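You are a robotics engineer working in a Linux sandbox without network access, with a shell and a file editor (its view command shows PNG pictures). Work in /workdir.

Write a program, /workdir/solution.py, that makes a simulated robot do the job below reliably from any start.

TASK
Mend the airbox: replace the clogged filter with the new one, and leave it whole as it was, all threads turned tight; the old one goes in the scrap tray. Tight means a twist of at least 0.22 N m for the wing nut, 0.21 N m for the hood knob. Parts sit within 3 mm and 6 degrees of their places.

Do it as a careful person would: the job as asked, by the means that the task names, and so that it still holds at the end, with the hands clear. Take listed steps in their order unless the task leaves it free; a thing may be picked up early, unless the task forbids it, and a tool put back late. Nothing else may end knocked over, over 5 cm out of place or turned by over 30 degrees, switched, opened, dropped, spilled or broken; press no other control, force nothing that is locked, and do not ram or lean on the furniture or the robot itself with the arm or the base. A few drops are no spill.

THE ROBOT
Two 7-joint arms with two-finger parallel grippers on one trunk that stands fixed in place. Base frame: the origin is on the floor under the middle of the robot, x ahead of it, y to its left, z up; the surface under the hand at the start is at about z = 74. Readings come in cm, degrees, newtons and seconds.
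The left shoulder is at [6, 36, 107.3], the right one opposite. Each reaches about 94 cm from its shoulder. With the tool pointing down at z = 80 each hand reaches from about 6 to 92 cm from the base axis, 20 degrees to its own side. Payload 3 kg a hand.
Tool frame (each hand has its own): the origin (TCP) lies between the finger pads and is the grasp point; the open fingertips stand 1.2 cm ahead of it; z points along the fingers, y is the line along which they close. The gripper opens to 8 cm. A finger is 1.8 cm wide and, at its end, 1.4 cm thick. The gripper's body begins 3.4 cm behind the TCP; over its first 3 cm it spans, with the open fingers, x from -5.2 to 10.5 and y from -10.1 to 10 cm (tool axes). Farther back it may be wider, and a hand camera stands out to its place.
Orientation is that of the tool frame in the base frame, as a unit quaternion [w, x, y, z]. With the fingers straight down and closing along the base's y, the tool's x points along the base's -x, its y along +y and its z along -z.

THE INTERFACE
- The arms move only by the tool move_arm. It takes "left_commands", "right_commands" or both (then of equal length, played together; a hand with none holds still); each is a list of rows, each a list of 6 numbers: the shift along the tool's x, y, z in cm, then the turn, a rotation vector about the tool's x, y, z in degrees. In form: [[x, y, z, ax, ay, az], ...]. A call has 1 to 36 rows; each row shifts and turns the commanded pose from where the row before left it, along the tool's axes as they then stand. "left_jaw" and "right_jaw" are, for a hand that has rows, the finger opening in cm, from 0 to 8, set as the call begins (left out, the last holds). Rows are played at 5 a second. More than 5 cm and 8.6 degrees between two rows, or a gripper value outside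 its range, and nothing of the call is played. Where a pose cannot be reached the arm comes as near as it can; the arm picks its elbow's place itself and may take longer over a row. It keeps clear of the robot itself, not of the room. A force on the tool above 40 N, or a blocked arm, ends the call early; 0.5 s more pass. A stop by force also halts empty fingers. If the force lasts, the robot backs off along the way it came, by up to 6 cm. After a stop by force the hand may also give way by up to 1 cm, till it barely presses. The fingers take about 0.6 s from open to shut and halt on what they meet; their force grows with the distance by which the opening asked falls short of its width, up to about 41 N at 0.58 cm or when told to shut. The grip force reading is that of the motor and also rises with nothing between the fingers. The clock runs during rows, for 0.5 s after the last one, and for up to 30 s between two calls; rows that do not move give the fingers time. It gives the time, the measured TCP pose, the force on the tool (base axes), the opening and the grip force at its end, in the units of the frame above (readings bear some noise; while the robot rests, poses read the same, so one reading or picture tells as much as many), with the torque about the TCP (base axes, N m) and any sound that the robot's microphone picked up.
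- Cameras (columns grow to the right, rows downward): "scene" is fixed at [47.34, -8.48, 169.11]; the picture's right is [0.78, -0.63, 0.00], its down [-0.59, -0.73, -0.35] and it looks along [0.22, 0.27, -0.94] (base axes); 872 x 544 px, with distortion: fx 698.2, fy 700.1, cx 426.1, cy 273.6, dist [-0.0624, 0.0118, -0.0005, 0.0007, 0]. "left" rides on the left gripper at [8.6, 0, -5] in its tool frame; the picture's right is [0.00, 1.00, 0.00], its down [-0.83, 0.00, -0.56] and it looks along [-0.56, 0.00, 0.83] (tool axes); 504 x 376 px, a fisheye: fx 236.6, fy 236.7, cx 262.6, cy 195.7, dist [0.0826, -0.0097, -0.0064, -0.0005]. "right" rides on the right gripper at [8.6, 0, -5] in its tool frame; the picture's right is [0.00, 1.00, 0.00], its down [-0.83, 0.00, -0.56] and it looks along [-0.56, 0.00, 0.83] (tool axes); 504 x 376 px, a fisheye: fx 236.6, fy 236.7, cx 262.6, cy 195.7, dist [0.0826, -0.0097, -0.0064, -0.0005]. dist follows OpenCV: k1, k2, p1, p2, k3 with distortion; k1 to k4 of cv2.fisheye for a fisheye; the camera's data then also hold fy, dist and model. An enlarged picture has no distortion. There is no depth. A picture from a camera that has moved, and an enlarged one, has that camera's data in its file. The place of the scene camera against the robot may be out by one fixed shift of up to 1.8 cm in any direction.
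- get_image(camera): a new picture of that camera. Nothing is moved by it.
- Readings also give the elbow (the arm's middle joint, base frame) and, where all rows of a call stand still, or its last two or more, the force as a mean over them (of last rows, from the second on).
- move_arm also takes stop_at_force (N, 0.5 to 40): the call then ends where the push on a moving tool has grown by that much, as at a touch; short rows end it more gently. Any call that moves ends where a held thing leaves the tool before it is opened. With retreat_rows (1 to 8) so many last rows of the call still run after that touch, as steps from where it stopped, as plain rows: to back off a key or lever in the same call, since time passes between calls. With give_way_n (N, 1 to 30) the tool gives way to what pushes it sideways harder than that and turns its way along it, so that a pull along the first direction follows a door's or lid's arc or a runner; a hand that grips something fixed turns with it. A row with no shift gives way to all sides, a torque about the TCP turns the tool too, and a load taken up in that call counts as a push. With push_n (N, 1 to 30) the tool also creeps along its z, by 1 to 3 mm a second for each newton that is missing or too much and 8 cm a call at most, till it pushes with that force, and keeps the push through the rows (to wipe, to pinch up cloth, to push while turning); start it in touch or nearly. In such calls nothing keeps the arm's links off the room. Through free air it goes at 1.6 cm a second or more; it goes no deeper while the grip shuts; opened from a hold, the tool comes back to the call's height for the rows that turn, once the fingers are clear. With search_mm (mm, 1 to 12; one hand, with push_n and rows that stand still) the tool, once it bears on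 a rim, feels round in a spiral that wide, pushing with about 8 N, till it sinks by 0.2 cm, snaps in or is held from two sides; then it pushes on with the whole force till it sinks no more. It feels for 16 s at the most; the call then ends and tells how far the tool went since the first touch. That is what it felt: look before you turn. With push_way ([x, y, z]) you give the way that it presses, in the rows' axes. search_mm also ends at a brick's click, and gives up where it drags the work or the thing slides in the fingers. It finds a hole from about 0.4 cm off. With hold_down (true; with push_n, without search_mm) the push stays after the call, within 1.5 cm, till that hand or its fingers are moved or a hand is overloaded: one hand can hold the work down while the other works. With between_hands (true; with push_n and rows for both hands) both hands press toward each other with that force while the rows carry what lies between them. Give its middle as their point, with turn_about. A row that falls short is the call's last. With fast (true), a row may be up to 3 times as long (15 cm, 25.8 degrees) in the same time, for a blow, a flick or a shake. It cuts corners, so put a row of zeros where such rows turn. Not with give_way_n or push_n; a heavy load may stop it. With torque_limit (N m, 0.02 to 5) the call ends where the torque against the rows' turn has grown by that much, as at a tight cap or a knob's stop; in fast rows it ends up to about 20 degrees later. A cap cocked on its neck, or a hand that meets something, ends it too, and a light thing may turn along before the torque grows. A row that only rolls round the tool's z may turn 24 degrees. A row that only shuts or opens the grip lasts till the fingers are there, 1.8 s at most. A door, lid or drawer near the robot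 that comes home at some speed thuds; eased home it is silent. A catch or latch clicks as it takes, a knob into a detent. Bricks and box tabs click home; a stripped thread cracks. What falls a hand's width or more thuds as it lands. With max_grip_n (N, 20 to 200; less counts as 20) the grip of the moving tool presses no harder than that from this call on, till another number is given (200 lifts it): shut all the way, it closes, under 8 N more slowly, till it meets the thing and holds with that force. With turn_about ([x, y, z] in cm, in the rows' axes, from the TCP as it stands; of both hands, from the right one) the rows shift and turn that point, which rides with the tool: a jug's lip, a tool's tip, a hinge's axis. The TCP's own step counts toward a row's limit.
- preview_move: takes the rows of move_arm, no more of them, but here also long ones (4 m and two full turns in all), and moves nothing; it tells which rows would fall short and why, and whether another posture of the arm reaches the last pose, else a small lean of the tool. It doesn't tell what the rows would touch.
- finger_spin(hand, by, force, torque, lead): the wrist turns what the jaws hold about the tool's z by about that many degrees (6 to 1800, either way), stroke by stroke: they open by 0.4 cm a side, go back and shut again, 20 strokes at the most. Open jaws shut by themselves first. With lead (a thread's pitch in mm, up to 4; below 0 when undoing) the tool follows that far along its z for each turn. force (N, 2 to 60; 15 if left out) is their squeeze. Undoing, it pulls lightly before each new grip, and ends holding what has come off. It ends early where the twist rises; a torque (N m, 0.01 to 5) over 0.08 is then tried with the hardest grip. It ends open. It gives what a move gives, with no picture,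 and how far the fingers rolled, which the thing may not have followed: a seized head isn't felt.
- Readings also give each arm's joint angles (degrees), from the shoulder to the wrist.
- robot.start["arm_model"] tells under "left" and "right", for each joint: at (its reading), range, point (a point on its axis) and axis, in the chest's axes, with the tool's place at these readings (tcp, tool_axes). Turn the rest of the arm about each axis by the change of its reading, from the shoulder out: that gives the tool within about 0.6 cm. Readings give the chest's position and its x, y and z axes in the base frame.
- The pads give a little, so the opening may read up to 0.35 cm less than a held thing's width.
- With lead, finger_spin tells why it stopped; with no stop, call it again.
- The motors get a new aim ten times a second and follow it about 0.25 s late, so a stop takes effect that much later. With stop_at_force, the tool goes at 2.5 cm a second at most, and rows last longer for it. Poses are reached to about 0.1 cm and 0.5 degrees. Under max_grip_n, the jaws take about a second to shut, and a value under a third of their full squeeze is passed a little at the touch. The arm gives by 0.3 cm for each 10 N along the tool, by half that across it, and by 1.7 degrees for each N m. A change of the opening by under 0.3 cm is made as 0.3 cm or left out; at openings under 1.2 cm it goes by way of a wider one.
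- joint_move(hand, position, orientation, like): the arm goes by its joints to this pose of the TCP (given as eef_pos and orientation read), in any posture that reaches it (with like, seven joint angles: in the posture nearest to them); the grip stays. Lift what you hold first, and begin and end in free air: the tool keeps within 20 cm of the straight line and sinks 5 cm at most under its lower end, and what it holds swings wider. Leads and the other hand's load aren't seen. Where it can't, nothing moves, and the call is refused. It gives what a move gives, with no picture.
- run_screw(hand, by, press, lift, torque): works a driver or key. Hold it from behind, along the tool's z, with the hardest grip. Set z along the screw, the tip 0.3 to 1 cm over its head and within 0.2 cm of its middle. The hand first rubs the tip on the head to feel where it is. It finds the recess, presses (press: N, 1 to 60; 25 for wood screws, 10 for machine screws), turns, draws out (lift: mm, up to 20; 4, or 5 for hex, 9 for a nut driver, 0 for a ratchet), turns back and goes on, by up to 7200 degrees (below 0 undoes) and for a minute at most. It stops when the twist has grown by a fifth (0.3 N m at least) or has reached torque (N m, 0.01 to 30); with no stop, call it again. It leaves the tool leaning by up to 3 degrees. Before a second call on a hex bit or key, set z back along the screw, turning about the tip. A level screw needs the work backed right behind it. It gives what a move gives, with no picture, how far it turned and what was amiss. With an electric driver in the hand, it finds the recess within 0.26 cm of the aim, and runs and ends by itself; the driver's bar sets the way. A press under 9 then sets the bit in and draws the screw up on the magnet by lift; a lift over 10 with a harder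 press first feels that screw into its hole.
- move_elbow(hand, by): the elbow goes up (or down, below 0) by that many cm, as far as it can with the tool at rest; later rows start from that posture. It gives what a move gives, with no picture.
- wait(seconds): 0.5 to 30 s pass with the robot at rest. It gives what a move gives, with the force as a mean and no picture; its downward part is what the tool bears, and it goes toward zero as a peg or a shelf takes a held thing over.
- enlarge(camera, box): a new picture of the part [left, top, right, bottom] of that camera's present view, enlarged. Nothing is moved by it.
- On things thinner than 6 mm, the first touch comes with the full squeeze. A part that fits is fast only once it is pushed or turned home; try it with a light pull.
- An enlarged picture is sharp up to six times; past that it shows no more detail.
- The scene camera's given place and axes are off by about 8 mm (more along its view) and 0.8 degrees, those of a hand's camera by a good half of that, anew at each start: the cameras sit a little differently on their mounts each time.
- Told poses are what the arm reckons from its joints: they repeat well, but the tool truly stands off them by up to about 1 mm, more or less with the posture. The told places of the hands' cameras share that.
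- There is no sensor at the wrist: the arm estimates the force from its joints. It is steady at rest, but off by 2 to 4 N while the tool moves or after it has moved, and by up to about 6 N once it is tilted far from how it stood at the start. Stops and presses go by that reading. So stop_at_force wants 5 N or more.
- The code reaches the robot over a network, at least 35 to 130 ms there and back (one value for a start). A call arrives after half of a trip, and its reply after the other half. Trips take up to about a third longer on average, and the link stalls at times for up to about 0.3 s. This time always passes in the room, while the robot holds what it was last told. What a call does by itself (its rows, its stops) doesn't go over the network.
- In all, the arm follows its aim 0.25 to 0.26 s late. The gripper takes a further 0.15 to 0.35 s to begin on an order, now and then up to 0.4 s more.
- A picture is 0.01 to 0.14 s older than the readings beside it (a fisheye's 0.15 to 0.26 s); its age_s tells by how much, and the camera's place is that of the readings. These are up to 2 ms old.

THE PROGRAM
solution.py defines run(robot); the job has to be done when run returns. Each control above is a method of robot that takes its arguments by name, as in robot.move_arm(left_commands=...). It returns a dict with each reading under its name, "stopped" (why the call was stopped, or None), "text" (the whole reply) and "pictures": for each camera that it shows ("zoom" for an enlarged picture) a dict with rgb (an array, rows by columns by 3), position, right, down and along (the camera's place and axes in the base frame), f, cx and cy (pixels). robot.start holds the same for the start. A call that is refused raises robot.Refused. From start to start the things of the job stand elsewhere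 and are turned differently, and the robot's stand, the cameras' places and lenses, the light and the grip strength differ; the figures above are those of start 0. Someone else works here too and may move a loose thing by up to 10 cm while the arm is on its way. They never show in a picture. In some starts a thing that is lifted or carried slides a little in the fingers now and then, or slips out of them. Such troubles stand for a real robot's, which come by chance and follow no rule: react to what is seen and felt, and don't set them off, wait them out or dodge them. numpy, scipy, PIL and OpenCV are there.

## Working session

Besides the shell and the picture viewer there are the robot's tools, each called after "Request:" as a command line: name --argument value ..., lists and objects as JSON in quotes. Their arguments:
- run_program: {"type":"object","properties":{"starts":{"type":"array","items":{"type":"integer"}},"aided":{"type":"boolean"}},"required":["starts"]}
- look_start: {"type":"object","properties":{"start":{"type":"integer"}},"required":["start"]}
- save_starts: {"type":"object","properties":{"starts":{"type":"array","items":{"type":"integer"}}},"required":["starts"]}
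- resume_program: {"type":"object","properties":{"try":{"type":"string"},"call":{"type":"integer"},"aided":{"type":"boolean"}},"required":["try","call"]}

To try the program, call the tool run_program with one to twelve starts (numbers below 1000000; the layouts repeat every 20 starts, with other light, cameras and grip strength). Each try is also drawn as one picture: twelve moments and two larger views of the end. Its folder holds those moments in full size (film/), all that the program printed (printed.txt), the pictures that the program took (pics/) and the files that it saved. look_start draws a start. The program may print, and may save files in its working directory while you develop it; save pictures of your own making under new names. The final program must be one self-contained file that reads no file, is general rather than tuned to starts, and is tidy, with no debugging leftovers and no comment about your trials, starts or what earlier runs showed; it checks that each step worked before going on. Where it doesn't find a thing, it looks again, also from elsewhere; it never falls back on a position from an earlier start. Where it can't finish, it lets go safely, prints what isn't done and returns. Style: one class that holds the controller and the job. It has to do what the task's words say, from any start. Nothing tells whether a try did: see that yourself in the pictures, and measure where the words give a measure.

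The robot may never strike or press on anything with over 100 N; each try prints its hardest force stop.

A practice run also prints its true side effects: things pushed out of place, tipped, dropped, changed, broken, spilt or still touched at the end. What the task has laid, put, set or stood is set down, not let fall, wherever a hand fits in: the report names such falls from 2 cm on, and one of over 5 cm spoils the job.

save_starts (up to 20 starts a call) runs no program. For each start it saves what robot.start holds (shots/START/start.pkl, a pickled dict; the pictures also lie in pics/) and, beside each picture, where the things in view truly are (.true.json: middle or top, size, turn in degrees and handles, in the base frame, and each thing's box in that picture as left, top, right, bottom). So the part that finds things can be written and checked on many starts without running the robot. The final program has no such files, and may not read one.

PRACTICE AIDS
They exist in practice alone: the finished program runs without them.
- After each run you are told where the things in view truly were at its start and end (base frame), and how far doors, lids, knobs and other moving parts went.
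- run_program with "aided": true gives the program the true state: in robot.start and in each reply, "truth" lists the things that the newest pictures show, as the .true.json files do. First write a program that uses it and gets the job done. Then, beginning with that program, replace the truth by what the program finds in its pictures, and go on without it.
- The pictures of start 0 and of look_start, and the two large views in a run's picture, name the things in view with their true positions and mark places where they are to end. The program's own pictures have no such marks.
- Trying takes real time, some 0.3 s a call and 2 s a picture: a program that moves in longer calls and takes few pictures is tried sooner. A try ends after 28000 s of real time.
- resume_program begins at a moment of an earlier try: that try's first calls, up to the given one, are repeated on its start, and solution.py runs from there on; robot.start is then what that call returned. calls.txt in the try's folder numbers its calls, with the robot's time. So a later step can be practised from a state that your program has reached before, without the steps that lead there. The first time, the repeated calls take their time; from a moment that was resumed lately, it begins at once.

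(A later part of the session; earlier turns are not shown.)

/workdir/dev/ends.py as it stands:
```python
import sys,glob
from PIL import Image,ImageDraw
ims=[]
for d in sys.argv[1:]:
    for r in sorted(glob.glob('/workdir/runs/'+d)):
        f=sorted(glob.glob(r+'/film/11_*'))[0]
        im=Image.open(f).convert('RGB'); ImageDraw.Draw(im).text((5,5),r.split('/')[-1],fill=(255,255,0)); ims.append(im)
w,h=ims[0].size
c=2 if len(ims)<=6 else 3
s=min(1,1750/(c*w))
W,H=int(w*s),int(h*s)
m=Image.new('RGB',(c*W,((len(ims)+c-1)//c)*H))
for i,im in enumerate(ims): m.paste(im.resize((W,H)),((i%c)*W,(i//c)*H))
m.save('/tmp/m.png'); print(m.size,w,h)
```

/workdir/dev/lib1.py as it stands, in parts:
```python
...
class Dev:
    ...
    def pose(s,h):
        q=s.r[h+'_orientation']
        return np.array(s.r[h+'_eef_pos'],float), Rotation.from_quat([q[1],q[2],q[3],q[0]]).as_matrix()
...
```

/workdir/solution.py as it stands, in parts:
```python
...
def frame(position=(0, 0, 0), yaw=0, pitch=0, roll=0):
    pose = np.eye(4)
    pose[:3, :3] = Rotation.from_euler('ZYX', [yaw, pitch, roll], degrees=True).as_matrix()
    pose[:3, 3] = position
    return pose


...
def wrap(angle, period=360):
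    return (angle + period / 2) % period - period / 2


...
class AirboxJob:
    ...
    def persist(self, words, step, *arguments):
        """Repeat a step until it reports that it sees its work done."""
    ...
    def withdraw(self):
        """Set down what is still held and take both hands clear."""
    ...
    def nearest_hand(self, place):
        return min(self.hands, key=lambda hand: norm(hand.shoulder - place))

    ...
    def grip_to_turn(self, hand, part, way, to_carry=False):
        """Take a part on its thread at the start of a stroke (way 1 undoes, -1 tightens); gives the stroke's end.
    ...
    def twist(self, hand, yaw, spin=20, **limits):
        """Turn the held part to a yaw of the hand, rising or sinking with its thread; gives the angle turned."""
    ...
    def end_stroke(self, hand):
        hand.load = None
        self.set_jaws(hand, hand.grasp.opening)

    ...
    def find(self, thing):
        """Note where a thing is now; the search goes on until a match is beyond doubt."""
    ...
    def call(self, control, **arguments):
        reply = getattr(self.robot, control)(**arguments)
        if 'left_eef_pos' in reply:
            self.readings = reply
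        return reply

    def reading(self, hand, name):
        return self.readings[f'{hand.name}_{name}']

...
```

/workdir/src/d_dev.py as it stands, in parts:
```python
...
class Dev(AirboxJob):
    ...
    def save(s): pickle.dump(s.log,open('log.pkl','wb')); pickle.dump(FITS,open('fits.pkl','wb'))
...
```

View /tmp/m.png

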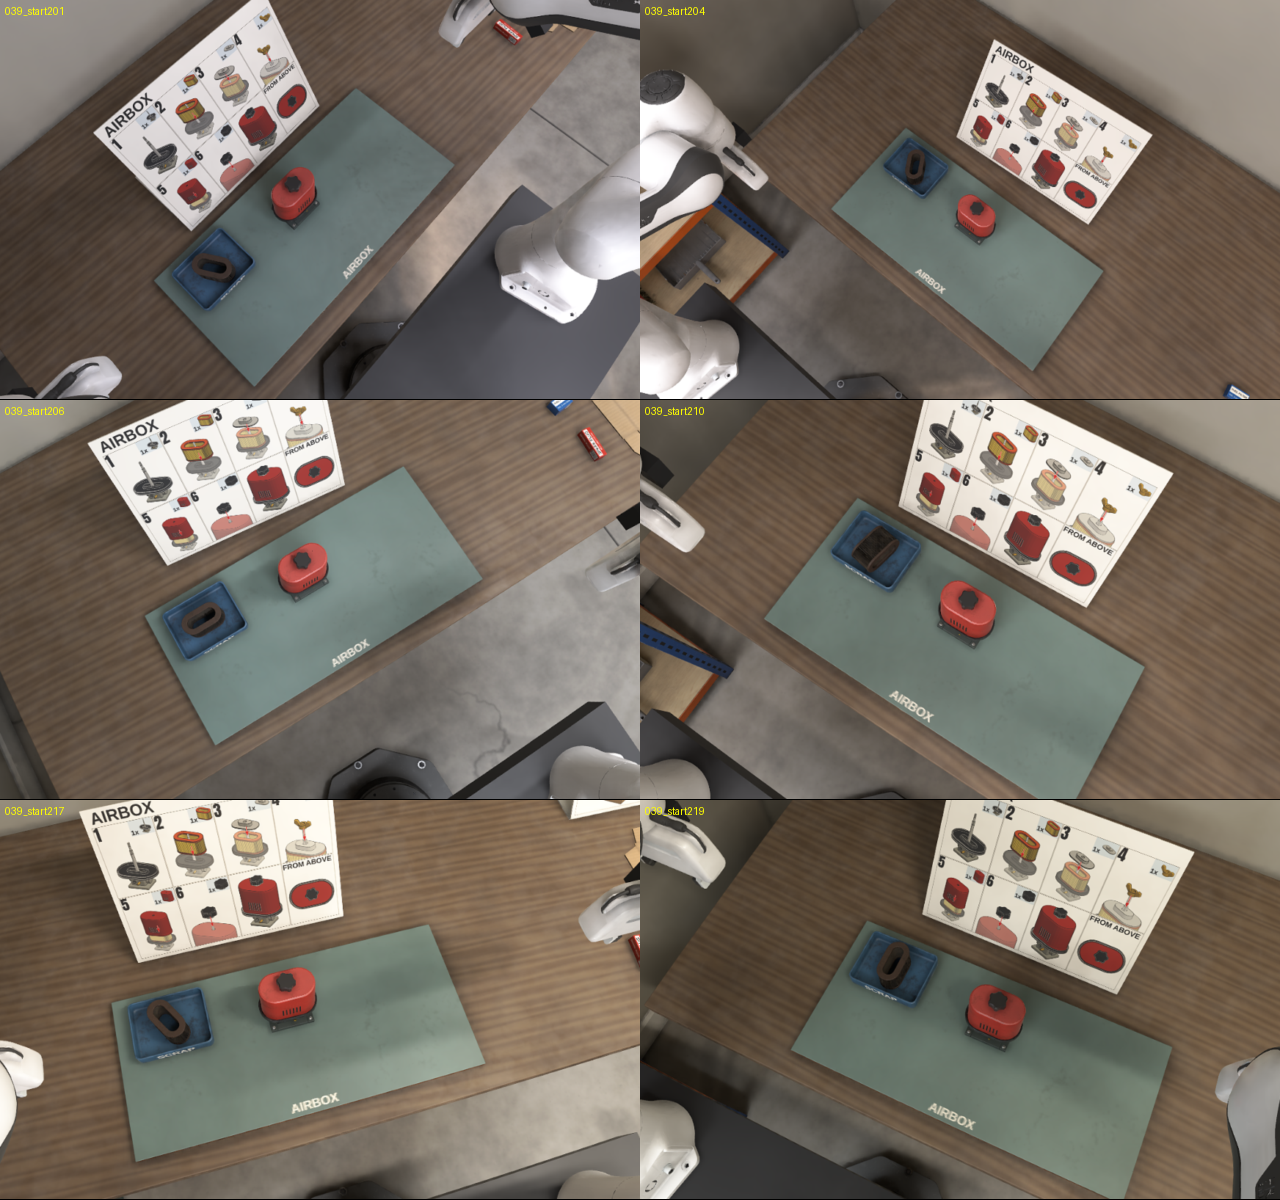

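Request:
run_program --starts '[300,302,303,305,307,308,309,311,312,313,314,315]' --aided false

```text
start 300: the program ran to its end; ended at 1448 s after 717 calls; force stops 0; side effects: none; picture: runs/040_start300/film.png
truly, at the start (base frame, cm): new filter middle [59.2, -7.3, 77.7], turned -41.0 degrees; red airbox hood middle [65.0, 10.0, 83.5], turned -90.0 degrees; hood knob middle [65.0, 10.0, 88.4], turned -90.0 degrees; scrap tray top [67.5, 31.5, 75.8], turned -90.0 degrees; scrap tray middle [67.5, 31.5, 76.8], turned -90.0 degrees; airbox base middle [65.0, 10.0, 81.9], turned -90.0 degrees
truly, at the end (base frame, cm): new filter middle [65.1, 10.1, 81.9], turned 89.0 degrees; red airbox hood middle [64.9, 10.0, 83.5], turned -90.0 degrees; hood knob middle [65.0, 10.0, 88.4], turned 127.0 degrees; clogged filter middle [67.6, 31.5, 78.1], turned -150.0 degrees; scrap tray top [67.5, 31.5, 75.8], turned -90.0 degrees; scrap tray middle [67.5, 31.5, 76.8], turned -90.0 degrees; spark plug packet middle [58.0, -62.5, 75.0], turned -6.0 degrees
Done: the airbox has its new filter and is closed tight; the old filter is in the tray.

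start 302: the program ran to its end; ended at 1453 s after 715 calls; force stops 0; side effects: none; picture: runs/040_start302/film.png
truly, at the start (base frame, cm): new filter middle [64.6, -25.8, 77.7], turned 70.0 degrees; red airbox hood middle [70.0, -5.0, 83.5], turned -90.0 degrees; hood knob middle [70.0, -5.0, 88.4], turned -90.0 degrees; scrap tray top [72.5, 16.5, 75.8], turned -90.0 degrees; scrap tray middle [72.5, 16.5, 76.8], turned -90.0 degrees; airbox base middle [70.0, -5.0, 81.9], turned -90.0 degrees; airbox board middle [65.5, -5.0, 75.2], turned -90.0 degrees
truly, at the end (base frame, cm): new filter middle [70.0, -5.0, 81.9], turned 89.0 degrees; red airbox hood middle [70.0, -5.0, 83.5], turned -90.0 degrees; hood knob middle [70.0, -5.0, 88.4], turned 4.0 degrees; clogged filter middle [72.6, 16.7, 78.1], turned -90.0 degrees; scrap tray top [72.5, 16.5, 75.8], turned -90.0 degrees
Done: the airbox has its new filter and is closed tight; the old filter is in the tray.

start 303: the program ran to its end; ended at 1489 s after 727 calls; force stops 0; side effects: none; picture: runs/040_start303/film.png
truly, at the start (base frame, cm): new filter middle [69.5, -8.9, 77.7], turned -30.0 degrees; red airbox hood middle [70.0, 5.0, 83.5], turned -90.0 degrees; hood knob middle [70.0, 5.0, 88.4], turned -90.0 degrees; scrap tray top [72.5, 26.5, 75.8], turned -90.0 degrees; scrap tray middle [72.5, 26.5, 76.8], turned -90.0 degrees; airbox base middle [70.0, 5.0, 81.9], turned -90.0 degrees; airbox board middle [65.5, 5.0, 75.2], turned -90.0 degrees
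truly, at the end (base frame, cm): new filter middle [70.0, 5.0, 81.9], turned -90.0 degrees; red airbox hood middle [70.0, 5.1, 83.5], turned -90.0 degrees; hood knob middle [70.0, 5.0, 88.4], turned 99.0 degrees; clogged filter middle [72.7, 26.6, 78.1], turned -150.0 degrees; scrap tray top [72.5, 26.5, 75.8], turned -90.0 degrees
Trying again to fit the new filter: the new filter is no longer where it was.
Done: the airbox has its new filter and is closed tight; the old filter is in the tray.

start 305: the program ran to its end; ended at 1569 s after 734 calls; force stops 0; side effects: none; picture: runs/040_start305/film.png
truly, at the start (base frame, cm): new filter middle [65.3, -22.0, 77.7], turned -179.0 degrees; red airbox hood middle [60.0, -10.0, 83.5], turned -90.0 degrees; hood knob middle [60.0, -10.0, 88.4], turned -90.0 degrees; scrap tray top [62.5, 11.5, 75.8], turned -90.0 degrees; scrap tray middle [62.5, 11.5, 76.8], turned -90.0 degrees; airbox base middle [60.0, -10.0, 81.9], turned -90.0 degrees; airbox board middle [55.5, -10.0, 75.2], turned -90.0 degrees
truly, at the end (base frame, cm): new filter middle [60.1, -10.0, 81.9], turned 89.0 degrees; red airbox hood middle [60.0, -10.0, 83.5], turned -90.0 degrees; hood knob middle [60.0, -10.0, 88.4], turned -175.0 degrees; clogged filter middle [62.5, 11.5, 78.1], turned -180.0 degrees; scrap tray top [62.5, 11.5, 75.8], turned -90.0 degrees
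Done: the airbox has its new filter and is closed tight; the old filter is in the tray.

start 307: the program ran to its end; ended at 1509 s after 725 calls; force stops 0; side effects: none; picture: runs/040_start307/film.png
truly, at the start (base frame, cm): new filter middle [53.6, -31.2, 77.7], turned 12.0 degrees; red airbox hood middle [50.0, -5.0, 83.5], turned -90.0 degrees; hood knob middle [50.0, -5.0, 88.4], turned -90.0 degrees; scrap tray top [52.5, 16.5, 75.8], turned -90.0 degrees; scrap tray middle [52.5, 16.5, 76.8], turned -90.0 degrees; airbox leaflet middle [76.7, -1.4, 87.3], turned -86.0 degrees; airbox base middle [50.0, -5.0, 81.9], turned -90.0 degrees
truly, at the end (base frame, cm): new filter middle [50.0, -5.0, 81.9], turned 89.0 degrees; red airbox hood middle [50.0, -4.9, 83.5], turned -90.0 degrees; hood knob middle [50.0, -5.0, 88.4], turned -119.0 degrees; clogged filter middle [52.6, 16.6, 78.1], turned -180.0 degrees; scrap tray top [52.5, 16.5, 75.8], turned -90.0 degrees; scrap tray middle [52.5, 16.5, 76.8], turned -90.0 degrees
Done: the airbox has its new filter and is closed tight; the old filter is in the tray.

start 308: the program ran to its end; ended at 1440 s after 711 calls; force stops 0; side effects: none; picture: runs/040_start308/film.png
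truly, at the start (base frame, cm): new filter middle [65.8, -28.0, 77.7], turned -125.0 degrees; red airbox hood middle [70.0, -10.0, 83.5], turned -90.0 degrees; hood knob middle [70.0, -10.0, 88.4], turned -90.0 degrees; scrap tray top [72.5, 11.5, 75.8], turned -90.0 degrees; scrap tray middle [72.5, 11.5, 76.8], turned -90.0 degrees; airbox base middle [70.0, -10.0, 81.9], turned -90.0 degrees; airbox board middle [65.5, -10.0, 75.2], turned -90.0 degrees
truly, at the end (base frame, cm): new filter middle [70.0, -9.9, 81.9], turned -90.0 degrees; red airbox hood middle [70.0, -9.9, 83.5], turned -90.0 degrees; hood knob middle [70.0, -10.0, 88.4], turned 104.0 degrees; clogged filter middle [72.4, 11.7, 78.1], turned -91.0 degrees; scrap tray top [72.5, 11.5, 75.8], turned -90.0 degrees
Done: the airbox has its new filter and is closed tight; the old filter is in the tray.

start 309: the program ran to its end; ended at 1462 s after 706 calls; force stops 0; side effects: none; picture: runs/040_start309/film.png
truly, at the start (base frame, cm): new filter middle [45.7, -24.7, 77.7], turned -34.0 degrees; red airbox hood middle [50.0, -5.0, 83.5], turned -90.0 degrees; hood knob middle [50.0, -5.0, 88.4], turned -90.0 degrees; scrap tray top [52.5, 16.5, 75.8], turned -90.0 degrees; scrap tray middle [52.5, 16.5, 76.8], turned -90.0 degrees; airbox base middle [50.0, -5.0, 81.9], turned -90.0 degrees; airbox leaflet middle [75.6, -3.9, 87.3], turned -85.0 degrees; airbox board middle [45.5, -5.0, 75.2], turned -90.0 degrees
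truly, at the end (base frame, cm): new filter middle [50.1, -5.1, 81.9], turned -90.0 degrees; red airbox hood middle [50.0, -5.1, 83.5], turned -90.0 degrees; hood knob middle [50.0, -5.0, 88.4], turned -69.0 degrees; clogged filter middle [52.7, 16.6, 78.1], turned -149.0 degrees; scrap tray top [52.5, 16.5, 75.8], turned -90.0 degrees; scrap tray middle [52.5, 16.5, 76.8], turned -90.0 degrees
Done: the airbox has its new filter and is closed tight; the old filter is in the tray.

start 311: the program ran to its end; ended at 1534 s after 728 calls; force stops 0; side effects: none; picture: runs/040_start311/film.png
truly, at the start (base frame, cm): new filter middle [64.4, -26.3, 77.7], turned 124.0 degrees; red airbox hood middle [65.0, -5.0, 83.5], turned -90.0 degrees; hood knob middle [65.0, -5.0, 88.4], turned -90.0 degrees; scrap tray top [67.5, 16.5, 75.8], turned -90.0 degrees; scrap tray middle [67.5, 16.5, 76.8], turned -90.0 degrees; airbox base middle [65.0, -5.0, 81.9], turned -90.0 degrees; airbox board middle [60.5, -5.0, 75.2], turned -90.0 degrees
truly, at the end (base frame, cm): new filter middle [65.0, -5.0, 81.9], turned -92.0 degrees; red airbox hood middle [65.0, -4.9, 83.5], turned -91.0 degrees; hood knob middle [65.0, -5.0, 88.4], turned -112.0 degrees; clogged filter middle [67.7, 16.6, 78.1], turned -150.0 degrees; scrap tray top [67.5, 16.5, 75.8], turned -90.0 degrees
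Done: the airbox has its new filter and is closed tight; the old filter is in the tray.

start 312: the program ran to its end; ended at 1581 s after 748 calls; force stops 0; side effects: none; picture: runs/040_start312/film.png
truly, at the start (base frame, cm): new filter middle [66.5, -15.0, 77.7], turned 91.0 degrees; red airbox hood middle [70.0, 5.0, 83.5], turned -90.0 degrees; hood knob middle [70.0, 5.0, 88.4], turned -90.0 degrees; scrap tray top [72.5, 26.5, 75.8], turned -90.0 degrees; airbox base middle [70.0, 5.0, 81.9], turned -90.0 degrees; airbox board middle [65.5, 5.0, 75.2], turned -90.0 degrees; scrap tray middle [72.5, 26.5, 76.8], turned -90.0 degrees
truly, at the end (base frame, cm): new filter middle [70.0, 5.0, 81.9], turned 91.0 degrees; red airbox hood middle [70.0, 5.1, 83.5], turned -90.0 degrees; hood knob middle [70.0, 5.0, 88.4], turned -9.0 degrees; clogged filter middle [72.5, 26.8, 78.1], turned -89.0 degrees; scrap tray top [72.5, 26.5, 75.8], turned -90.0 degrees
Trying again to take off the retaining plate: the retaining plate slipped out of the fingers.
Done: the airbox has its new filter and is closed tight; the old filter is in the tray.

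start 313: the program ran to its end; ended at 1743 s after 781 calls; force stops 0; side effects: none; picture: runs/040_start313/film.png
truly, at the start (base frame, cm): new filter middle [71.9, -23.2, 77.7], turned -97.0 degrees; red airbox hood middle [70.0, 0.0, 83.5], turned -90.0 degrees; hood knob middle [70.0, 0.0, 88.4], turned -90.0 degrees; scrap tray top [72.5, 21.5, 75.8], turned -90.0 degrees; scrap tray middle [72.5, 21.5, 76.8], turned -90.0 degrees
truly, at the end (base frame, cm): new filter middle [70.0, -0.1, 81.9], turned -91.0 degrees; red airbox hood middle [70.0, -0.1, 83.5], turned -90.0 degrees; hood knob middle [70.0, 0.0, 88.4], turned -11.0 degrees; clogged filter middle [72.5, 21.7, 78.1], turned -90.0 degrees; scrap tray top [72.5, 21.5, 75.8], turned -90.0 degrees
Trying again to fit the retaining plate: the retaining plate slipped out of the fingers.
Done: the airbox has its new filter and is closed tight; the old filter is in the tray.

start 314: the program ran to its end; ended at 1524 s after 738 calls; force stops 0; side effects: none; picture: runs/040_start314/film.png
truly, at the start (base frame, cm): new filter middle [57.3, -6.4, 77.7], turned 12.0 degrees; red airbox hood middle [60.0, 10.0, 83.5], turned -90.0 degrees; hood knob middle [60.0, 10.0, 88.4], turned -90.0 degrees; scrap tray top [62.5, 31.5, 75.8], turned -90.0 degrees; scrap tray middle [62.5, 31.5, 76.8], turned -90.0 degrees; airbox base middle [60.0, 10.0, 81.9], turned -90.0 degrees; airbox board middle [55.5, 10.0, 75.2], turned -90.0 degrees
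truly, at the end (base frame, cm): new filter middle [60.0, 10.0, 81.9], turned -92.0 degrees; red airbox hood middle [59.9, 10.0, 83.5], turned -90.0 degrees; hood knob middle [60.0, 10.0, 88.4], turned -124.0 degrees; clogged filter middle [62.6, 31.6, 78.1], turned -150.0 degrees; scrap tray top [62.5, 31.5, 75.8], turned -90.0 degrees; scrap tray middle [62.5, 31.5, 76.8], turned -90.0 degrees; spark plug packet middle [53.0, -62.5, 75.0], turned -6.0 degrees
Done: the airbox has its new filter and is closed tight; the old filter is in the tray.

start 315: the program ran to its end; ended at 1563 s after 748 calls; force stops 0; side effects: none; picture: runs/040_start315/film.png
truly, at the start (base frame, cm): new filter middle [69.4, -7.9, 77.7], turned 66.0 degrees; red airbox hood middle [65.0, 5.0, 83.5], turned -90.0 degrees; hood knob middle [65.0, 5.0, 88.4], turned -90.0 degrees; scrap tray top [67.5, 26.5, 75.8], turned -90.0 degrees; airbox base middle [65.0, 5.0, 81.9], turned -90.0 degrees; scrap tray middle [67.5, 26.5, 76.8], turned -90.0 degrees; airbox board middle [60.5, 5.0, 75.2], turned -90.0 degrees; airbox leaflet middle [90.7, 15.1, 87.3], turned -88.0 degrees
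truly, at the end (base frame, cm): new filter middle [64.9, 5.0, 81.9], turned 89.0 degrees; filter retaining plate middle [65.0, 5.0, 84.6], turned -91.0 degrees; red airbox hood middle [65.0, 5.1, 83.5], turned -90.0 degrees; wing nut middle [65.0, 5.0, 86.1], turned 111.0 degrees; hood knob middle [65.0, 5.0, 88.4], turned -26.0 degrees; clogged filter middle [67.4, 26.4, 78.1], turned 30.0 degrees; scrap tray top [67.5, 26.5, 75.8], turned -90.0 degrees; scrap tray middle [67.5, 26.5, 76.8], turned -90.0 degrees
Trying again to fit the retaining plate: the retaining plate is no longer where it was.
Done: the airbox has its new filter and is closed tight; the old filter is in the tray.
```

```bash
cd /workdir; python3 dev/ends.py '040_*'; sed -n 1,5p runs/040_start300/calls.txt; ls runs/040_start300/pics | head; ls runs/040_start300/pics | wc -l
```

```text
(1749, 1456) 640 400
1 1.2 s wait
2 1.2 s get_image
3 2.8 s joint_move
4 5.3 s move_arm
5 6.4 s wait
000_left.json
000_left.png
000_right.json
000_right.png
000_scene.json
000_scene.png
002_scene.json
002_scene.png
007_zoom.json
007_zoom.png
228
```

View /tmp/m.png

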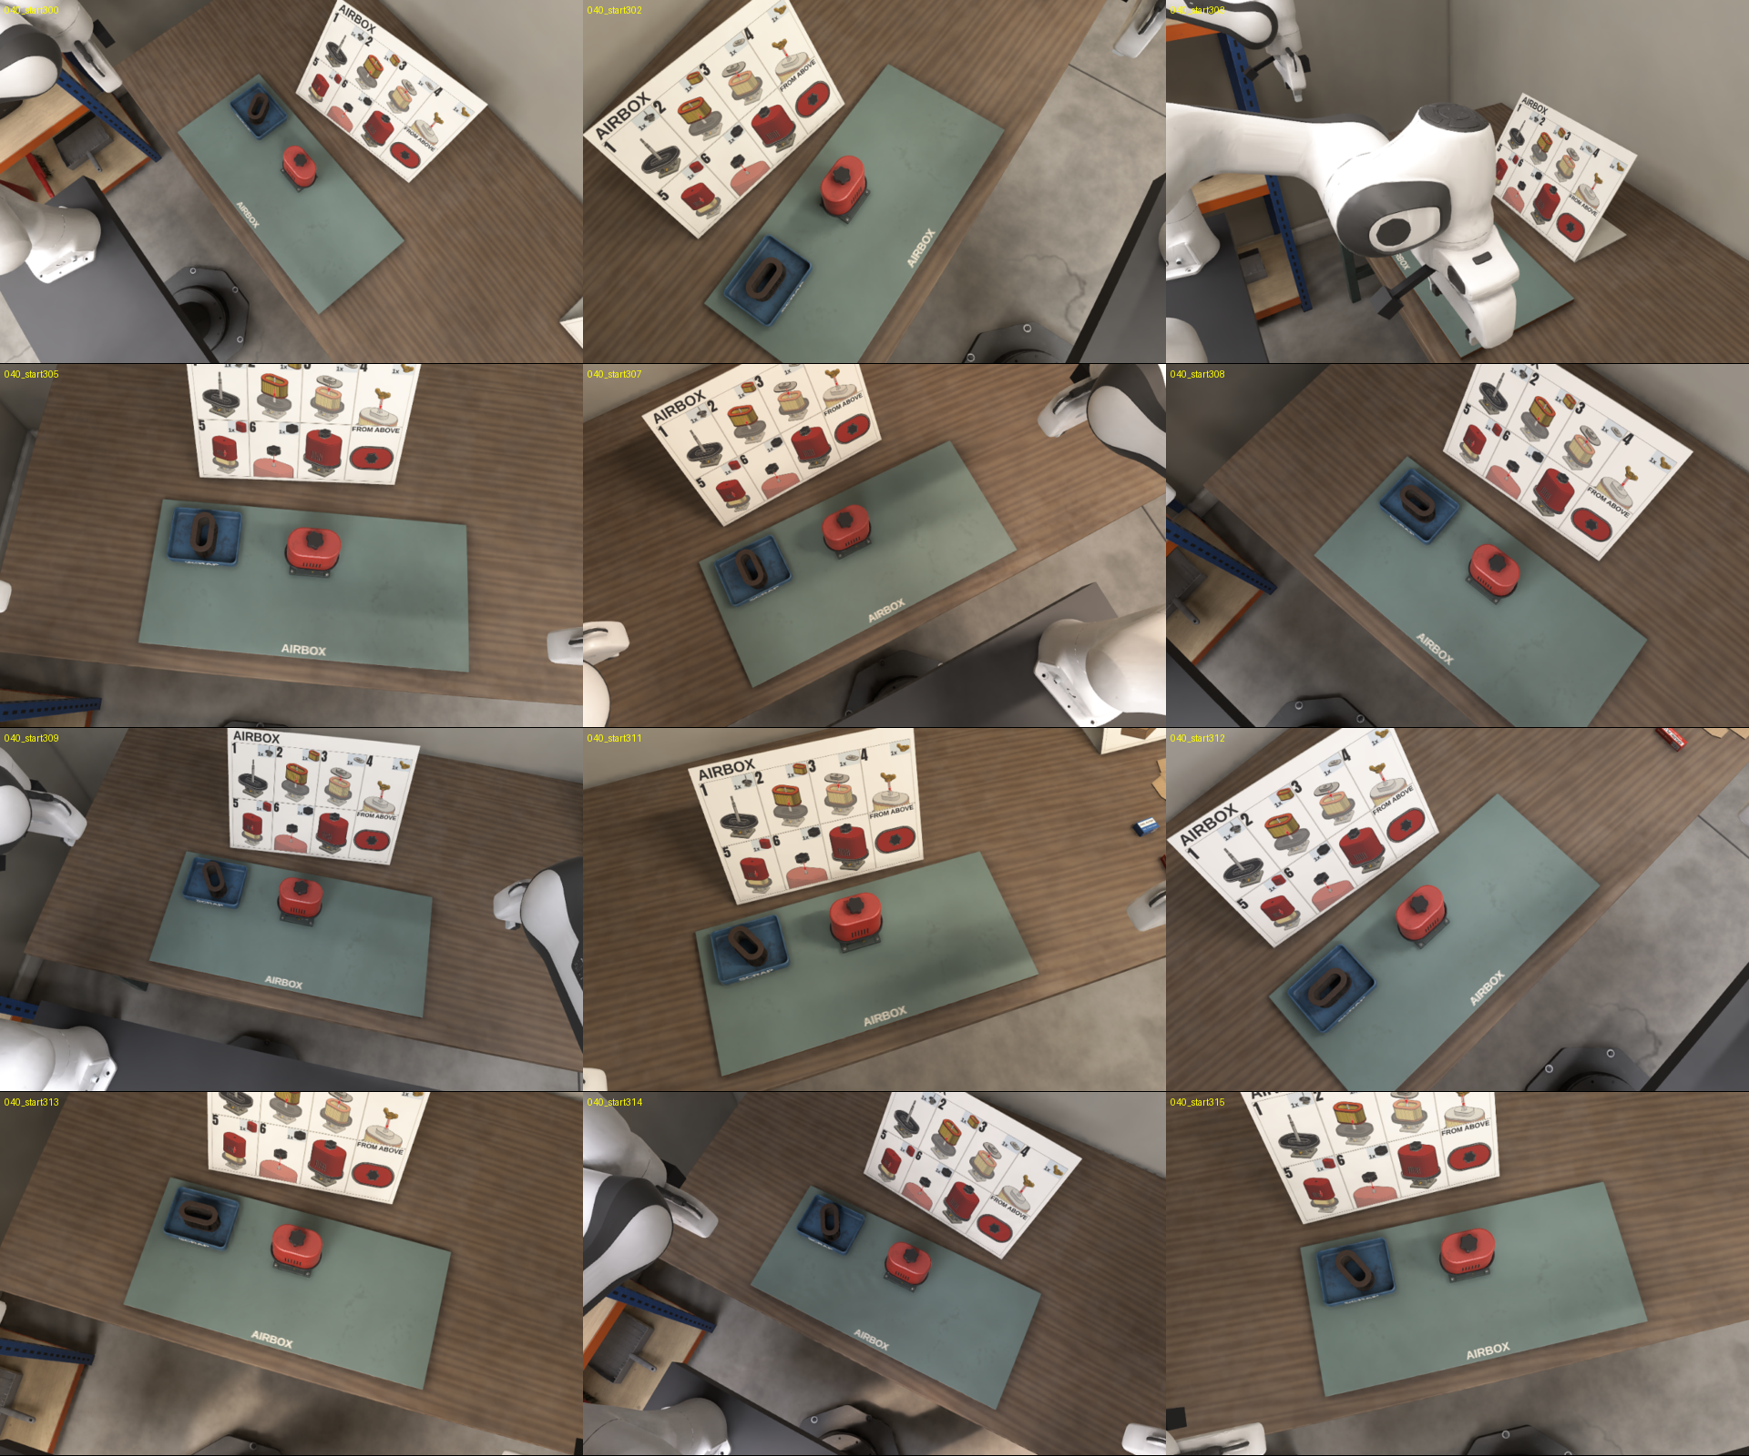

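```bash
cd /workdir; cat > dev/tight.py <<'E'
import sys,glob,os
from PIL import Image,ImageDraw
rows=[]
for d in sys.argv[1:]:
    for r in sorted(glob.glob('/workdir/runs/'+d)):
        calls=[l.split() for l in open(r+'/calls.txt') if l[0].isdigit()]
        runs=[];n=0
        for c in calls:
            if c[3]=='move_arm': n+=1
            elif c[3] in('wait',):
                if n>=25: runs.append((int(c[0]),n))
                n=0
        zs=sorted(int(os.path.basename(f).split('_')[0]) for f in glob.glob(r+'/pics/*_zoom.png'))
        ims=[]
        for at,n in runs[-2:]:
            z=[k for k in zs if k>=at][1]
            im=Image.open(r+'/pics/%03d_zoom.png'%z).convert('RGB').resize((290,290))
            ImageDraw.Draw(im).text((4,4),r.split('start')[-1]+' call %d'%z,fill=(255,255,0)); ims.append(im)
        print(r[-12:],runs); rows+=ims
c=6
m=Image.new('RGB',(c*290,((len(rows)+c-1)//c)*290))
for i,im in enumerate(rows): m.paste(im,((i%c)*290,(i//c)*290))
m.save('/tmp/m.png')
E
python3 dev/tight.py '039_*' '040_*'
```

```text
039_start201 [(145, 52), (292, 60), (638, 64), (807, 53)]
039_start204 [(127, 48), (264, 60), (610, 64), (732, 48)]
039_start206 [(128, 46), (266, 56), (578, 64), (718, 49)]
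039_start210 [(124, 44), (272, 58), (638, 63), (781, 49)]
039_start217 [(127, 49), (266, 61), (296, 25), (565, 64), (700, 46)]
039_start219 [(126, 46), (262, 56), (568, 60), (705, 47)]
040_start300 [(127, 44), (262, 57), (586, 62), (699, 46)]
040_start302 [(127, 44), (270, 61), (552, 62), (693, 47)]
040_start303 [(125, 44), (254, 57), (588, 68), (709, 49)]
040_start305 [(130, 48), (275, 64), (586, 64), (714, 46)]
040_start307 [(126, 47), (270, 60), (573, 64), (705, 49)]
040_start308 [(125, 42), (263, 56), (557, 64), (690, 53)]
040_start309 [(121, 42), (267, 62), (553, 63), (686, 51)]
040_start311 [(128, 45), (265, 56), (563, 62), (708, 51)]
040_start312 [(125, 45), (259, 56), (597, 61), (730, 48)]
040_start313 [(133, 46), (276, 60), (621, 64), (761, 50)]
040_start314 [(126, 46), (266, 61), (298, 27), (589, 68), (720, 48)]
040_start315 [(130, 48), (266, 61), (597, 65), (730, 49)]
```

View /tmp/m.png

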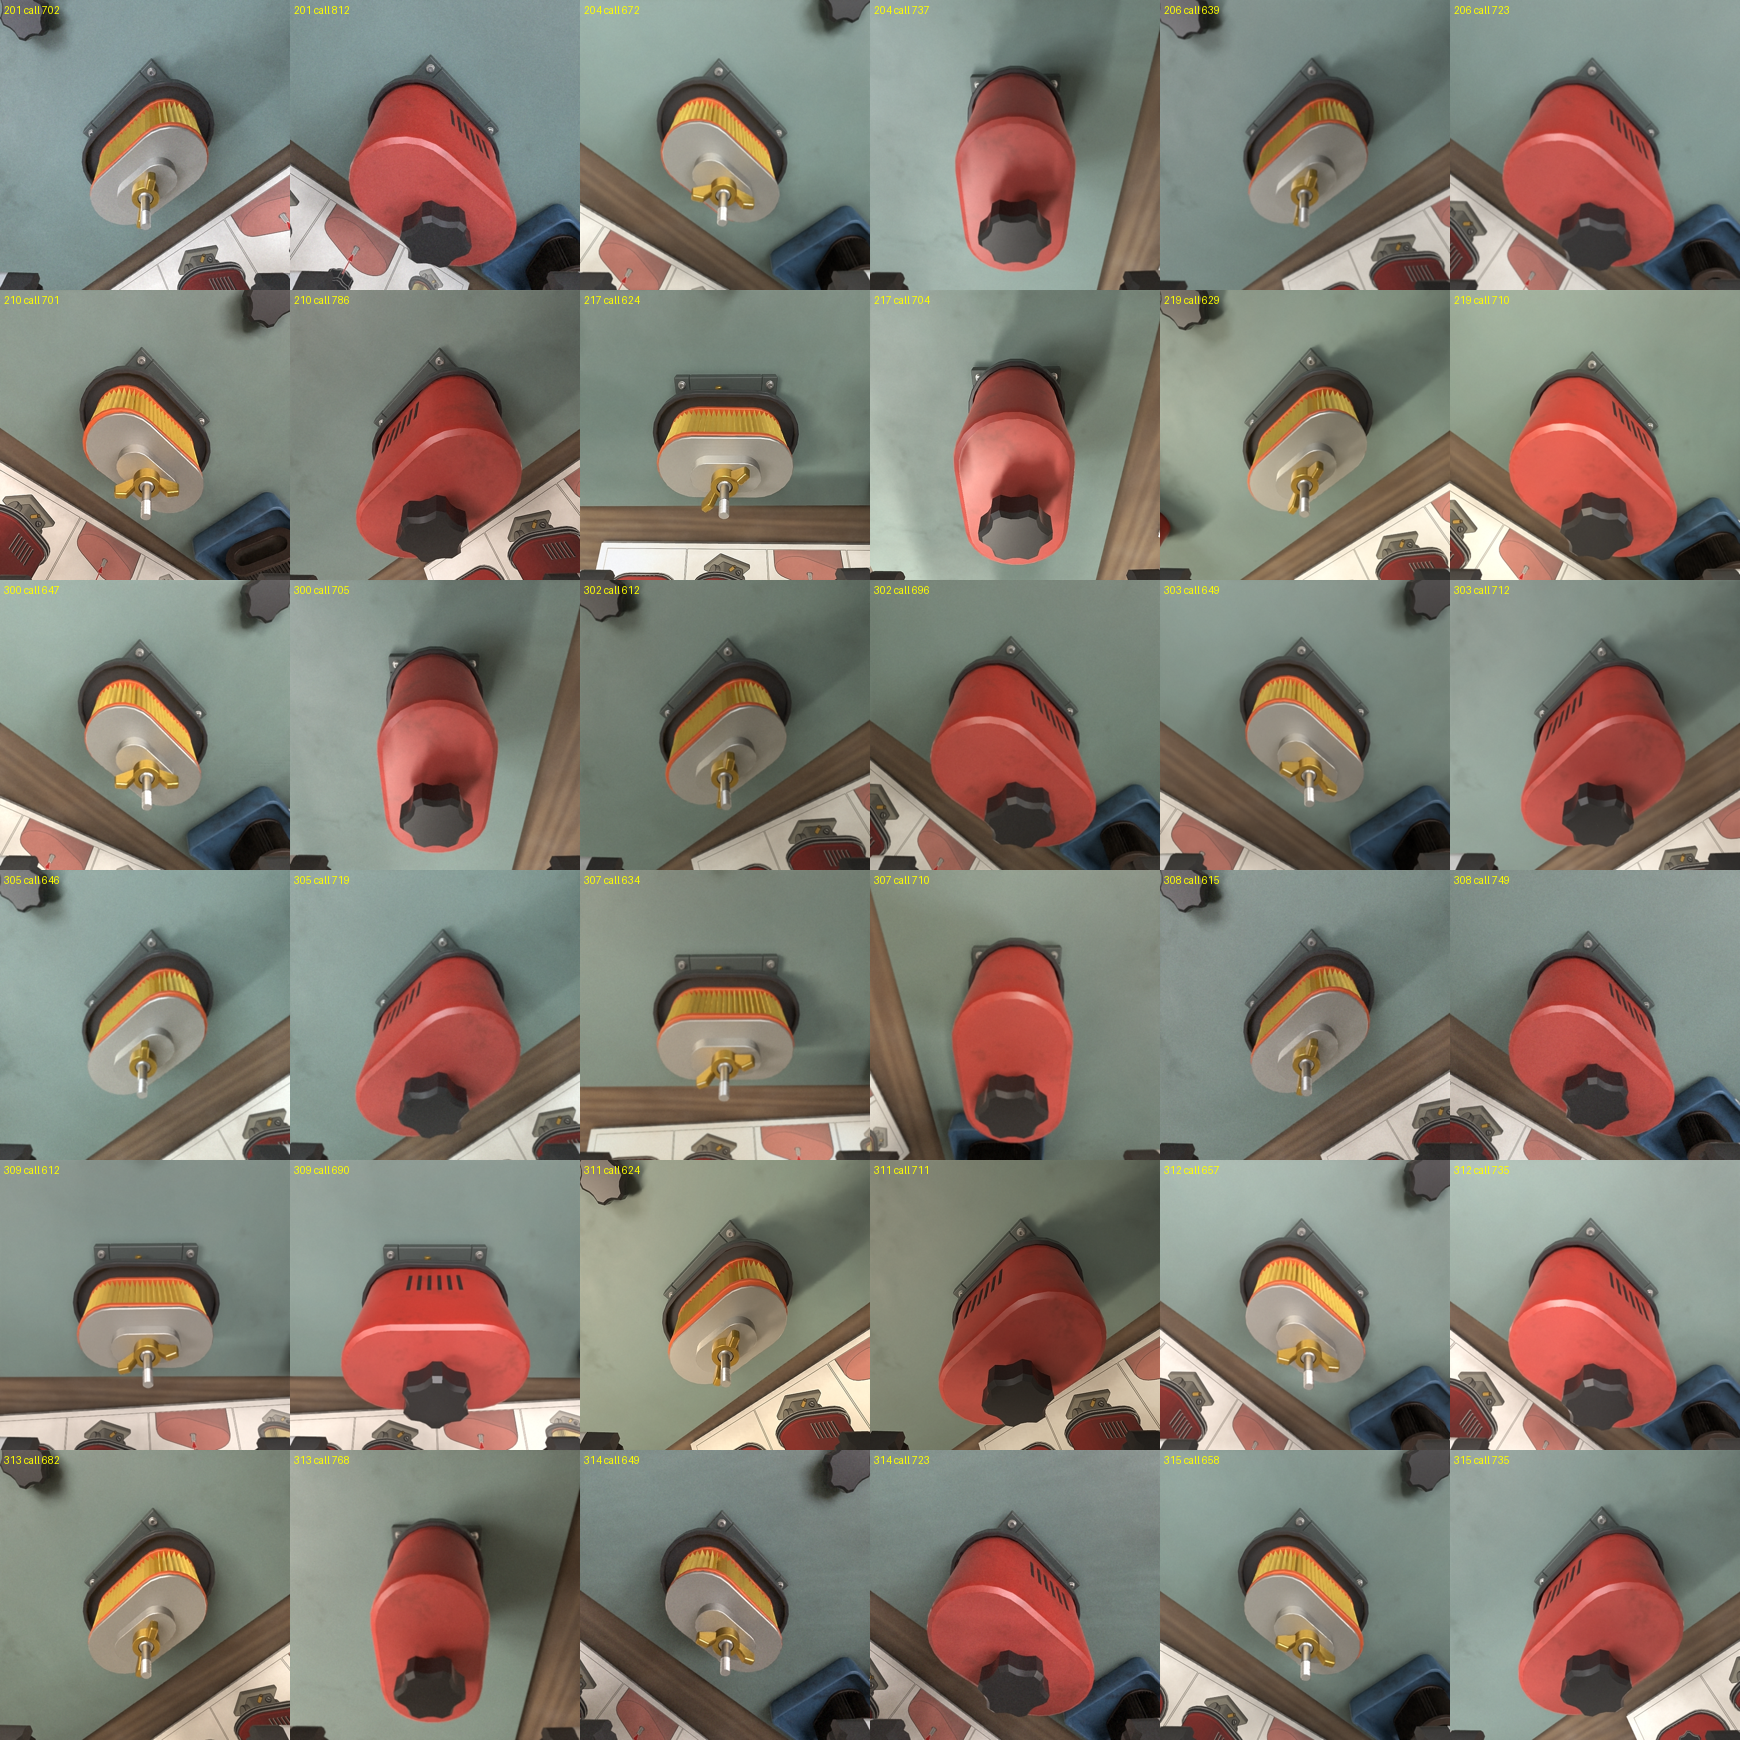

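```bash
cd /workdir; cp solution.py dev/final_040.py; md5sum solution.py runs/040_start300/solution.py runs/039_start201/solution.py; cat src/d_dev.py | cut -c1-220; ls dev; tail -3 runs/040_start3{00,05,14}/calls.txt
```

```text
8f7895d27f143395f5df0aad2cb159ce  solution.py
8f7895d27f143395f5df0aad2cb159ce  runs/040_start300/solution.py
8f7895d27f143395f5df0aad2cb159ce  runs/039_start201/solution.py


# ---- development wrapper ----
import pickle, time, os, sys, traceback
np.set_printoptions(precision=2, suppress=True, linewidth=220)
TN={'hood':'red airbox hood','retaining plate':'filter retaining plate','old filter':'clogged filter'}
LOGF=open('dev.txt','w'); MOVF=open('moves.txt','w')
def say(*a):
    print(*a,file=LOGF,flush=True)
_fit=fit
FITS=[]
def fit(shots,shape,guesses,spread,others,pivot=None):
    m,p=_fit(shots,shape,guesses,spread,others,pivot)
    name=[k for k,v in globals().items() if v is shape and k.isupper()][0]
    FITS.append(dict(shots=[s.i for s in shots],shape=name,guesses=guesses,spread=spread,pivot=pivot,match=m,pose=p,
        others=[([k for k,v in globals().items() if v is s and k.isupper()][0],T) for s,T in others],caller=sys._getframe(1).f_code.co_name))
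    say('      fit#%d'%(len(FITS)-1),FITS[-1]['caller'],name,FITS[-1]['shots'],'m %.2f'%m,p[:3,3],'yaw %.1f tilt %.1f'%(yaw_of(p),tilt_of(p)))
    return m,p
class Dev(AirboxJob):
    def __init__(s,robot):
        s.truth={}; s.log=[]; s.n=0; s.depth=0; s.t0=time.time()
        if RESUME:
            d=pickle.load(open(RESUME,'rb')); s.__dict__.update(d); s.robot=robot; s.log=[]; s.readings=robot.start if 'left_eef_pos' in robot.start else s.readings
            for t in s.things: t.shape=globals()[t.shape]
            ref=AirboxJob.__new__(AirboxJob); ref.make_hand=lambda *a:None; AirboxJob.__init__(ref,robot)
            if not hasattr(s,'nest'): s.nest=ref.nest; s.nest.pose=s.board@frame(yaw=90); s.things.insert(1,s.nest); s.failed_tools=[]
            for t,r in zip(s.things,ref.things): t.__dict__.update({k:v for k,v in vars(r).items() if k not in('pose','last_seen') or not hasattr(t,k)})
            s.chance=ref.chance
            for h in s.hands:
                h.stuck=getattr(h,'stuck',False)
                if h.grasp: h.grasp.slack=0.3
        else: super().__init__(robot); s.stepno=0
        s.skip=s.stepno; s.stepno=0
    def call(s,control,**kw):
        s.n+=1
        try: r=super().call(control,**kw)
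        except s.robot.Refused as e: say('      REFUSED',control,str(e)[:200]); raise
        for t in r.get('truth',[]) or []:
            if 'centre' in t: s.truth[t['name']]=t
        if control=='move_elbow': print(s.n,'ELBOW',kw['hand'],r[kw['hand']+'_elbow'],r['t'],file=MOVF,flush=True)
        if r.get('stopped'): say('      stop:',r['stopped'][:90])
        if 'sound' in str(r.get('text')) or 'thud' in str(r.get('text')) or 'crack' in str(r.get('text')): say('      TEXT',[l for l in r['text'].split('\n') if 'sound' in l or 'thud' in l or 'crack' in l])
        return r
    def keep(s,pic,**kw):
        pic=dict(pic); pic['png']=cv2.imencode('.jpg',pic.pop('rgb'),[1,97,cv2.IMWRITE_JPEG_SAMPLING_FACTOR,cv2.IMWRITE_JPEG_SAMPLING_FACTOR_444])[1]
        s.log.append(dict(pic=pic,truth=dict(s.truth),tag=sys._getframe(2).f_code.co_name+'<'+sys._getframe(3).f_code.co_name,**kw)); return len(s.log)-1
    def zoom(s,hand,c,r):
        sh=super().zoom(hand,c,r); sh.i=s.keep(sh.picture,camera=sh.camera,hand=hand.name,tool=s.measured(hand),w=s.reading(hand,'grip_width'),err=hand.camera_error); return sh
    def picture(s,cam):
        p=super().picture(cam); h=[h for h in s.hands if h.name==cam]
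        s.keep(p,hand=cam,board=s.board,things={t.name:t.pose for t in s.things},**(dict(camera=camera_pose(p)@h[0].camera_error,tool=s.measured(h[0]),w=s.reading(h[0],'grip_width')) if h else {})); return p
    def err(s,thing,pose=None):
        t=s.truth.get(TN.get(thing.name,thing.name)); pose=thing.pose if pose is None else pose
        if not t or pose is None: return ''
        hh=apply(pose,np.array([0,0,t['size'][2]/2]))
        return 'err %s yaw %.0f tilt %.0f/%d'%(hh-t['centre'],wrap(yaw_of(pose)-t['yaw']-(90 if thing is s.nut else 0),thing.period),tilt_of(pose),t['tilt'])
    def stamp(s): return '[%d %.0fs %.0fr]'%(s.n,s.readings['t'],time.time()-s.t0)
    def snapshot(s,name):
        shapes=[t.shape for t in s.things]
        for t in s.things: t.shape=[k for k,v in globals().items() if v is t.shape and k.isupper()][0]
        pickle.dump({k:v for k,v in s.__dict__.items() if k not in('robot','log','t0')},open('state_%s.pkl'%name,'wb'))
        for t,sh in zip(s.things,shapes): t.shape=sh
    def persist(s,words,step,*a):
        if s.stepno<s.skip: s.stepno+=1; return
        if s.stepno>=STOP: raise RuntimeError('dev stop')
        def once(*a):
            s.snapshot('%04d'%s.n); say(s.stamp(),'STEP',s.stepno,words)
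            try: return step(*a)
            except InterruptedError as e: say(s.stamp(),'  !!',e); raise
            finally: s.save()
        super().persist(words,once,*a); s.stepno+=1
    def save(s): pickle.dump(s.log,open('log.pkl','wb')); pickle.dump(FITS,open('fits.pkl','wb'))
    def find(s,t):
        r=super().find(t); say('   found',t.name,t.pose[:3,3]-s.board[:3,3],s.err(t)); return r
    def survey(s):
        r=super().survey(); say('   survey',s.base.pose[:3,3],yaw_of(s.base.pose),s.err(s.hood),*[offset(np.eye(4),h.camera_error) for h in s.hands]); return r
    def feel_hood_top(s,h,p):
        z=super().feel_hood_top(h,p); say('   touch',z,'guess',p[2,3]+7.9,s.reading(h,'wrist_force')); return z
    def plan(s,part,places):
        t=time.time(); o=super().plan(part,places)
        if not o: say('   plan NONE none',part.name,'%.1fs'%(time.time()-t)); return o
        h,g=o; say('   plan',h.name,g.kind,'w%.2f'%g.width,s.aim_for(h,part.pose@g.pose),'bend %.0f'%s.wrist_bend(h,part.pose@g.pose),part.name,'%.1fs'%(time.time()-t)); return o
    def swing(s,h,tool,joints):
        t=s.readings['t']; r=super().swing(h,tool,joints); print(s.n,h.name,'SWING',r,'z',tool[:3,2],'x',tool[:3,0],np.round(s.reading(h,'joint angles')).astype(int),np.round(s.reading(h,'elbow')),'e',offset(tool,s.measu
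    def push_out(s,p):
        t=time.time(); r=super().push_out(p); say('   PUSH',r,'%.0fs'%(time.time()-t)); return r
    def confirm(s,t,p):
        m,q=super().confirm(t,p); say('    confirm %.2f'%m); s.lastm=m; return m,q
    def hand_over(s,h):
        say('   HANDOVER',h.name); return super().hand_over(h)
    def grip(s,h,part,w):
        e=s.measured(h)[:3,3]-h.aim[:3]
        s.ws=[]
        try: super().grip(h,part,w)
        finally: say('   grip',h.name,part.name,h.aim,'e',e,'w',s.ws,'h %.2f'%s.height(part))
    def set_jaws(s,h,o):
        w=super().set_jaws(h,o); s.ws=getattr(s,'ws',[])[-1:]+[w]; return w
    def lower(s,h,goal):
        a=super().lower(h,goal); say('   lower',h.load.name,'short %.2f'%(h.aim[2]-a[2]),'xy',h.aim[:2]-a[:2]); return a
    def locate_base(s,h,shots):
        super().locate_base(h,shots); say('   base',h.name,s.base.pose[:3,3]-s.board[:3,3],s.err(s.base))
    def check_hold(s,h):
        before=h.grasp.pose; super().check_hold(h); say('   hold',h.load.name,'change',offset(np.eye(4),inv(h.grasp.pose)@before),s.err(h.load,s.held(h)))
    def release(s,h):
        say('   release',h.load.name,h.aim,s.held(h)[:3,3]-s.base.pose[:3,3],'F',s.reading(h,'wrist_force')); super().release(h)
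    def move(s,h,aim,**kw):
        a=h.aim
        try: return super().move(h,aim,**kw)
        finally: print(s.n,h.name,sys._getframe(1).f_code.co_name,bool(h.load),'d',aim-a,'e',s.measured(h)[:3,3]-h.aim[:3],offset(h.ordered,s.measured(h))[3:],'stop' if s.readings['stopped'] else '',s.reading(h,'wrist_fo
    def twist(s,h,yaw,**kw):
        r=super().twist(h,yaw,**kw); say('      twist %.0f'%r,'Tz',s.reading(h,'torque')[2],'F',s.reading(h,'wrist_force'),'w',s.reading(h,'grip_width')); return r
RESUME=None; STOP=99
def run(robot):
    d=Dev(robot)
    try: d.run()
    except Exception: say(traceback.format_exc()); raise
    finally: say(d.stamp(),'END'); d.save()
ab.py
ab2.py
ba.py
calib.py
cs.py
cs2.py
cs3.py
drops.py
e1.py
e10.py
e11.py
e12.py
e13.py
e14.py
e15.py
e16.py
e2.py
e3.py
e4.py
e5.py
e6.py
e7.py
e8.py
e9.py
ed.py
ends.py
ev.py
final_040.py
fit.py
h1.py
lf.py
lf2.py
lg.py
lib0.py
lib1.py
mc.py
mk.sh
mont.py
old
pl.py
pu.py
pu2.py
rl.py
shapefit.py
shapes.py
show.py
sim.py
tight.py
v.py
vis.py
x1.py
x2.pytail: option used in invalid context -- 3
```

```bash
cd /workdir; for s in 300 305 314; do tail -n 2 runs/040_start$s/calls.txt; done
cat > dev/probe.py <<'E'


class Probe(AirboxJob):
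    def true_yaw(s, hand, name):
        r = s.call('get_image', camera=hand.name)
        t = [t for t in r.get('truth', []) if t['name'] == name]
        return t[0]['yaw'] if t else float('nan')

    def probe(s, part):
        s.find(part)
        hand = s.nearest_hand(s.base.pose[:3, 3])
        s.grip_to_turn(hand, part, -1)
        s.call('wait', seconds=1)
        zero, y0, a0 = s.reading(hand, 'torque')[2], s.true_yaw(hand, part.name), hand.aim[3]
        print(part.name, 'zero %.2f' % zero, 'true yaw', y0)
        for k in range(1, 9):
            s.twist(hand, a0 - 2 * k)
            s.call('wait', seconds=0.5)
            t = s.reading(hand, 'torque')[2]
            print('   hand %d  torque %.2f (net %.2f)  part turned %.1f' % (2 * k, t, t - zero, -wrap(s.true_yaw(hand, part.name) - y0)))
            if t - zero > 0.6:
                break
        s.end_stroke(hand)


def run(robot):
    if 'pictures' not in robot.start or 'right' not in (robot.start['pictures'] or {}):
        pics = {c: robot.get_image(camera=c)['pictures'][c] for c in ('right', 'left')}
        robot.start = {**robot.wait(seconds=0.5), 'pictures': pics}
    s = Probe(robot)
    s.persist('survey', s.survey)
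    s.persist('tray', s.find, s.tray)
    s.new.pose, s.old.pose = s.old.pose, s.tray.pose @ frame((0, 0, 0.4))
    s.probe(s.knob)
    for p in (s.knob, s.hood):
        s.persist('off', s.set_aside, p)
    s.probe(s.nut)
    s.withdraw()
E
cat dev/final_040.py dev/probe.py > solution.py; python3 -m py_compile solution.py
```

```text
716 1446.0 s move_arm
717 1448.1 s joint_move
733 1566.3 s move_arm
734 1568.8 s joint_move
737 1522.3 s move_arm
738 1524.4 s joint_move
```

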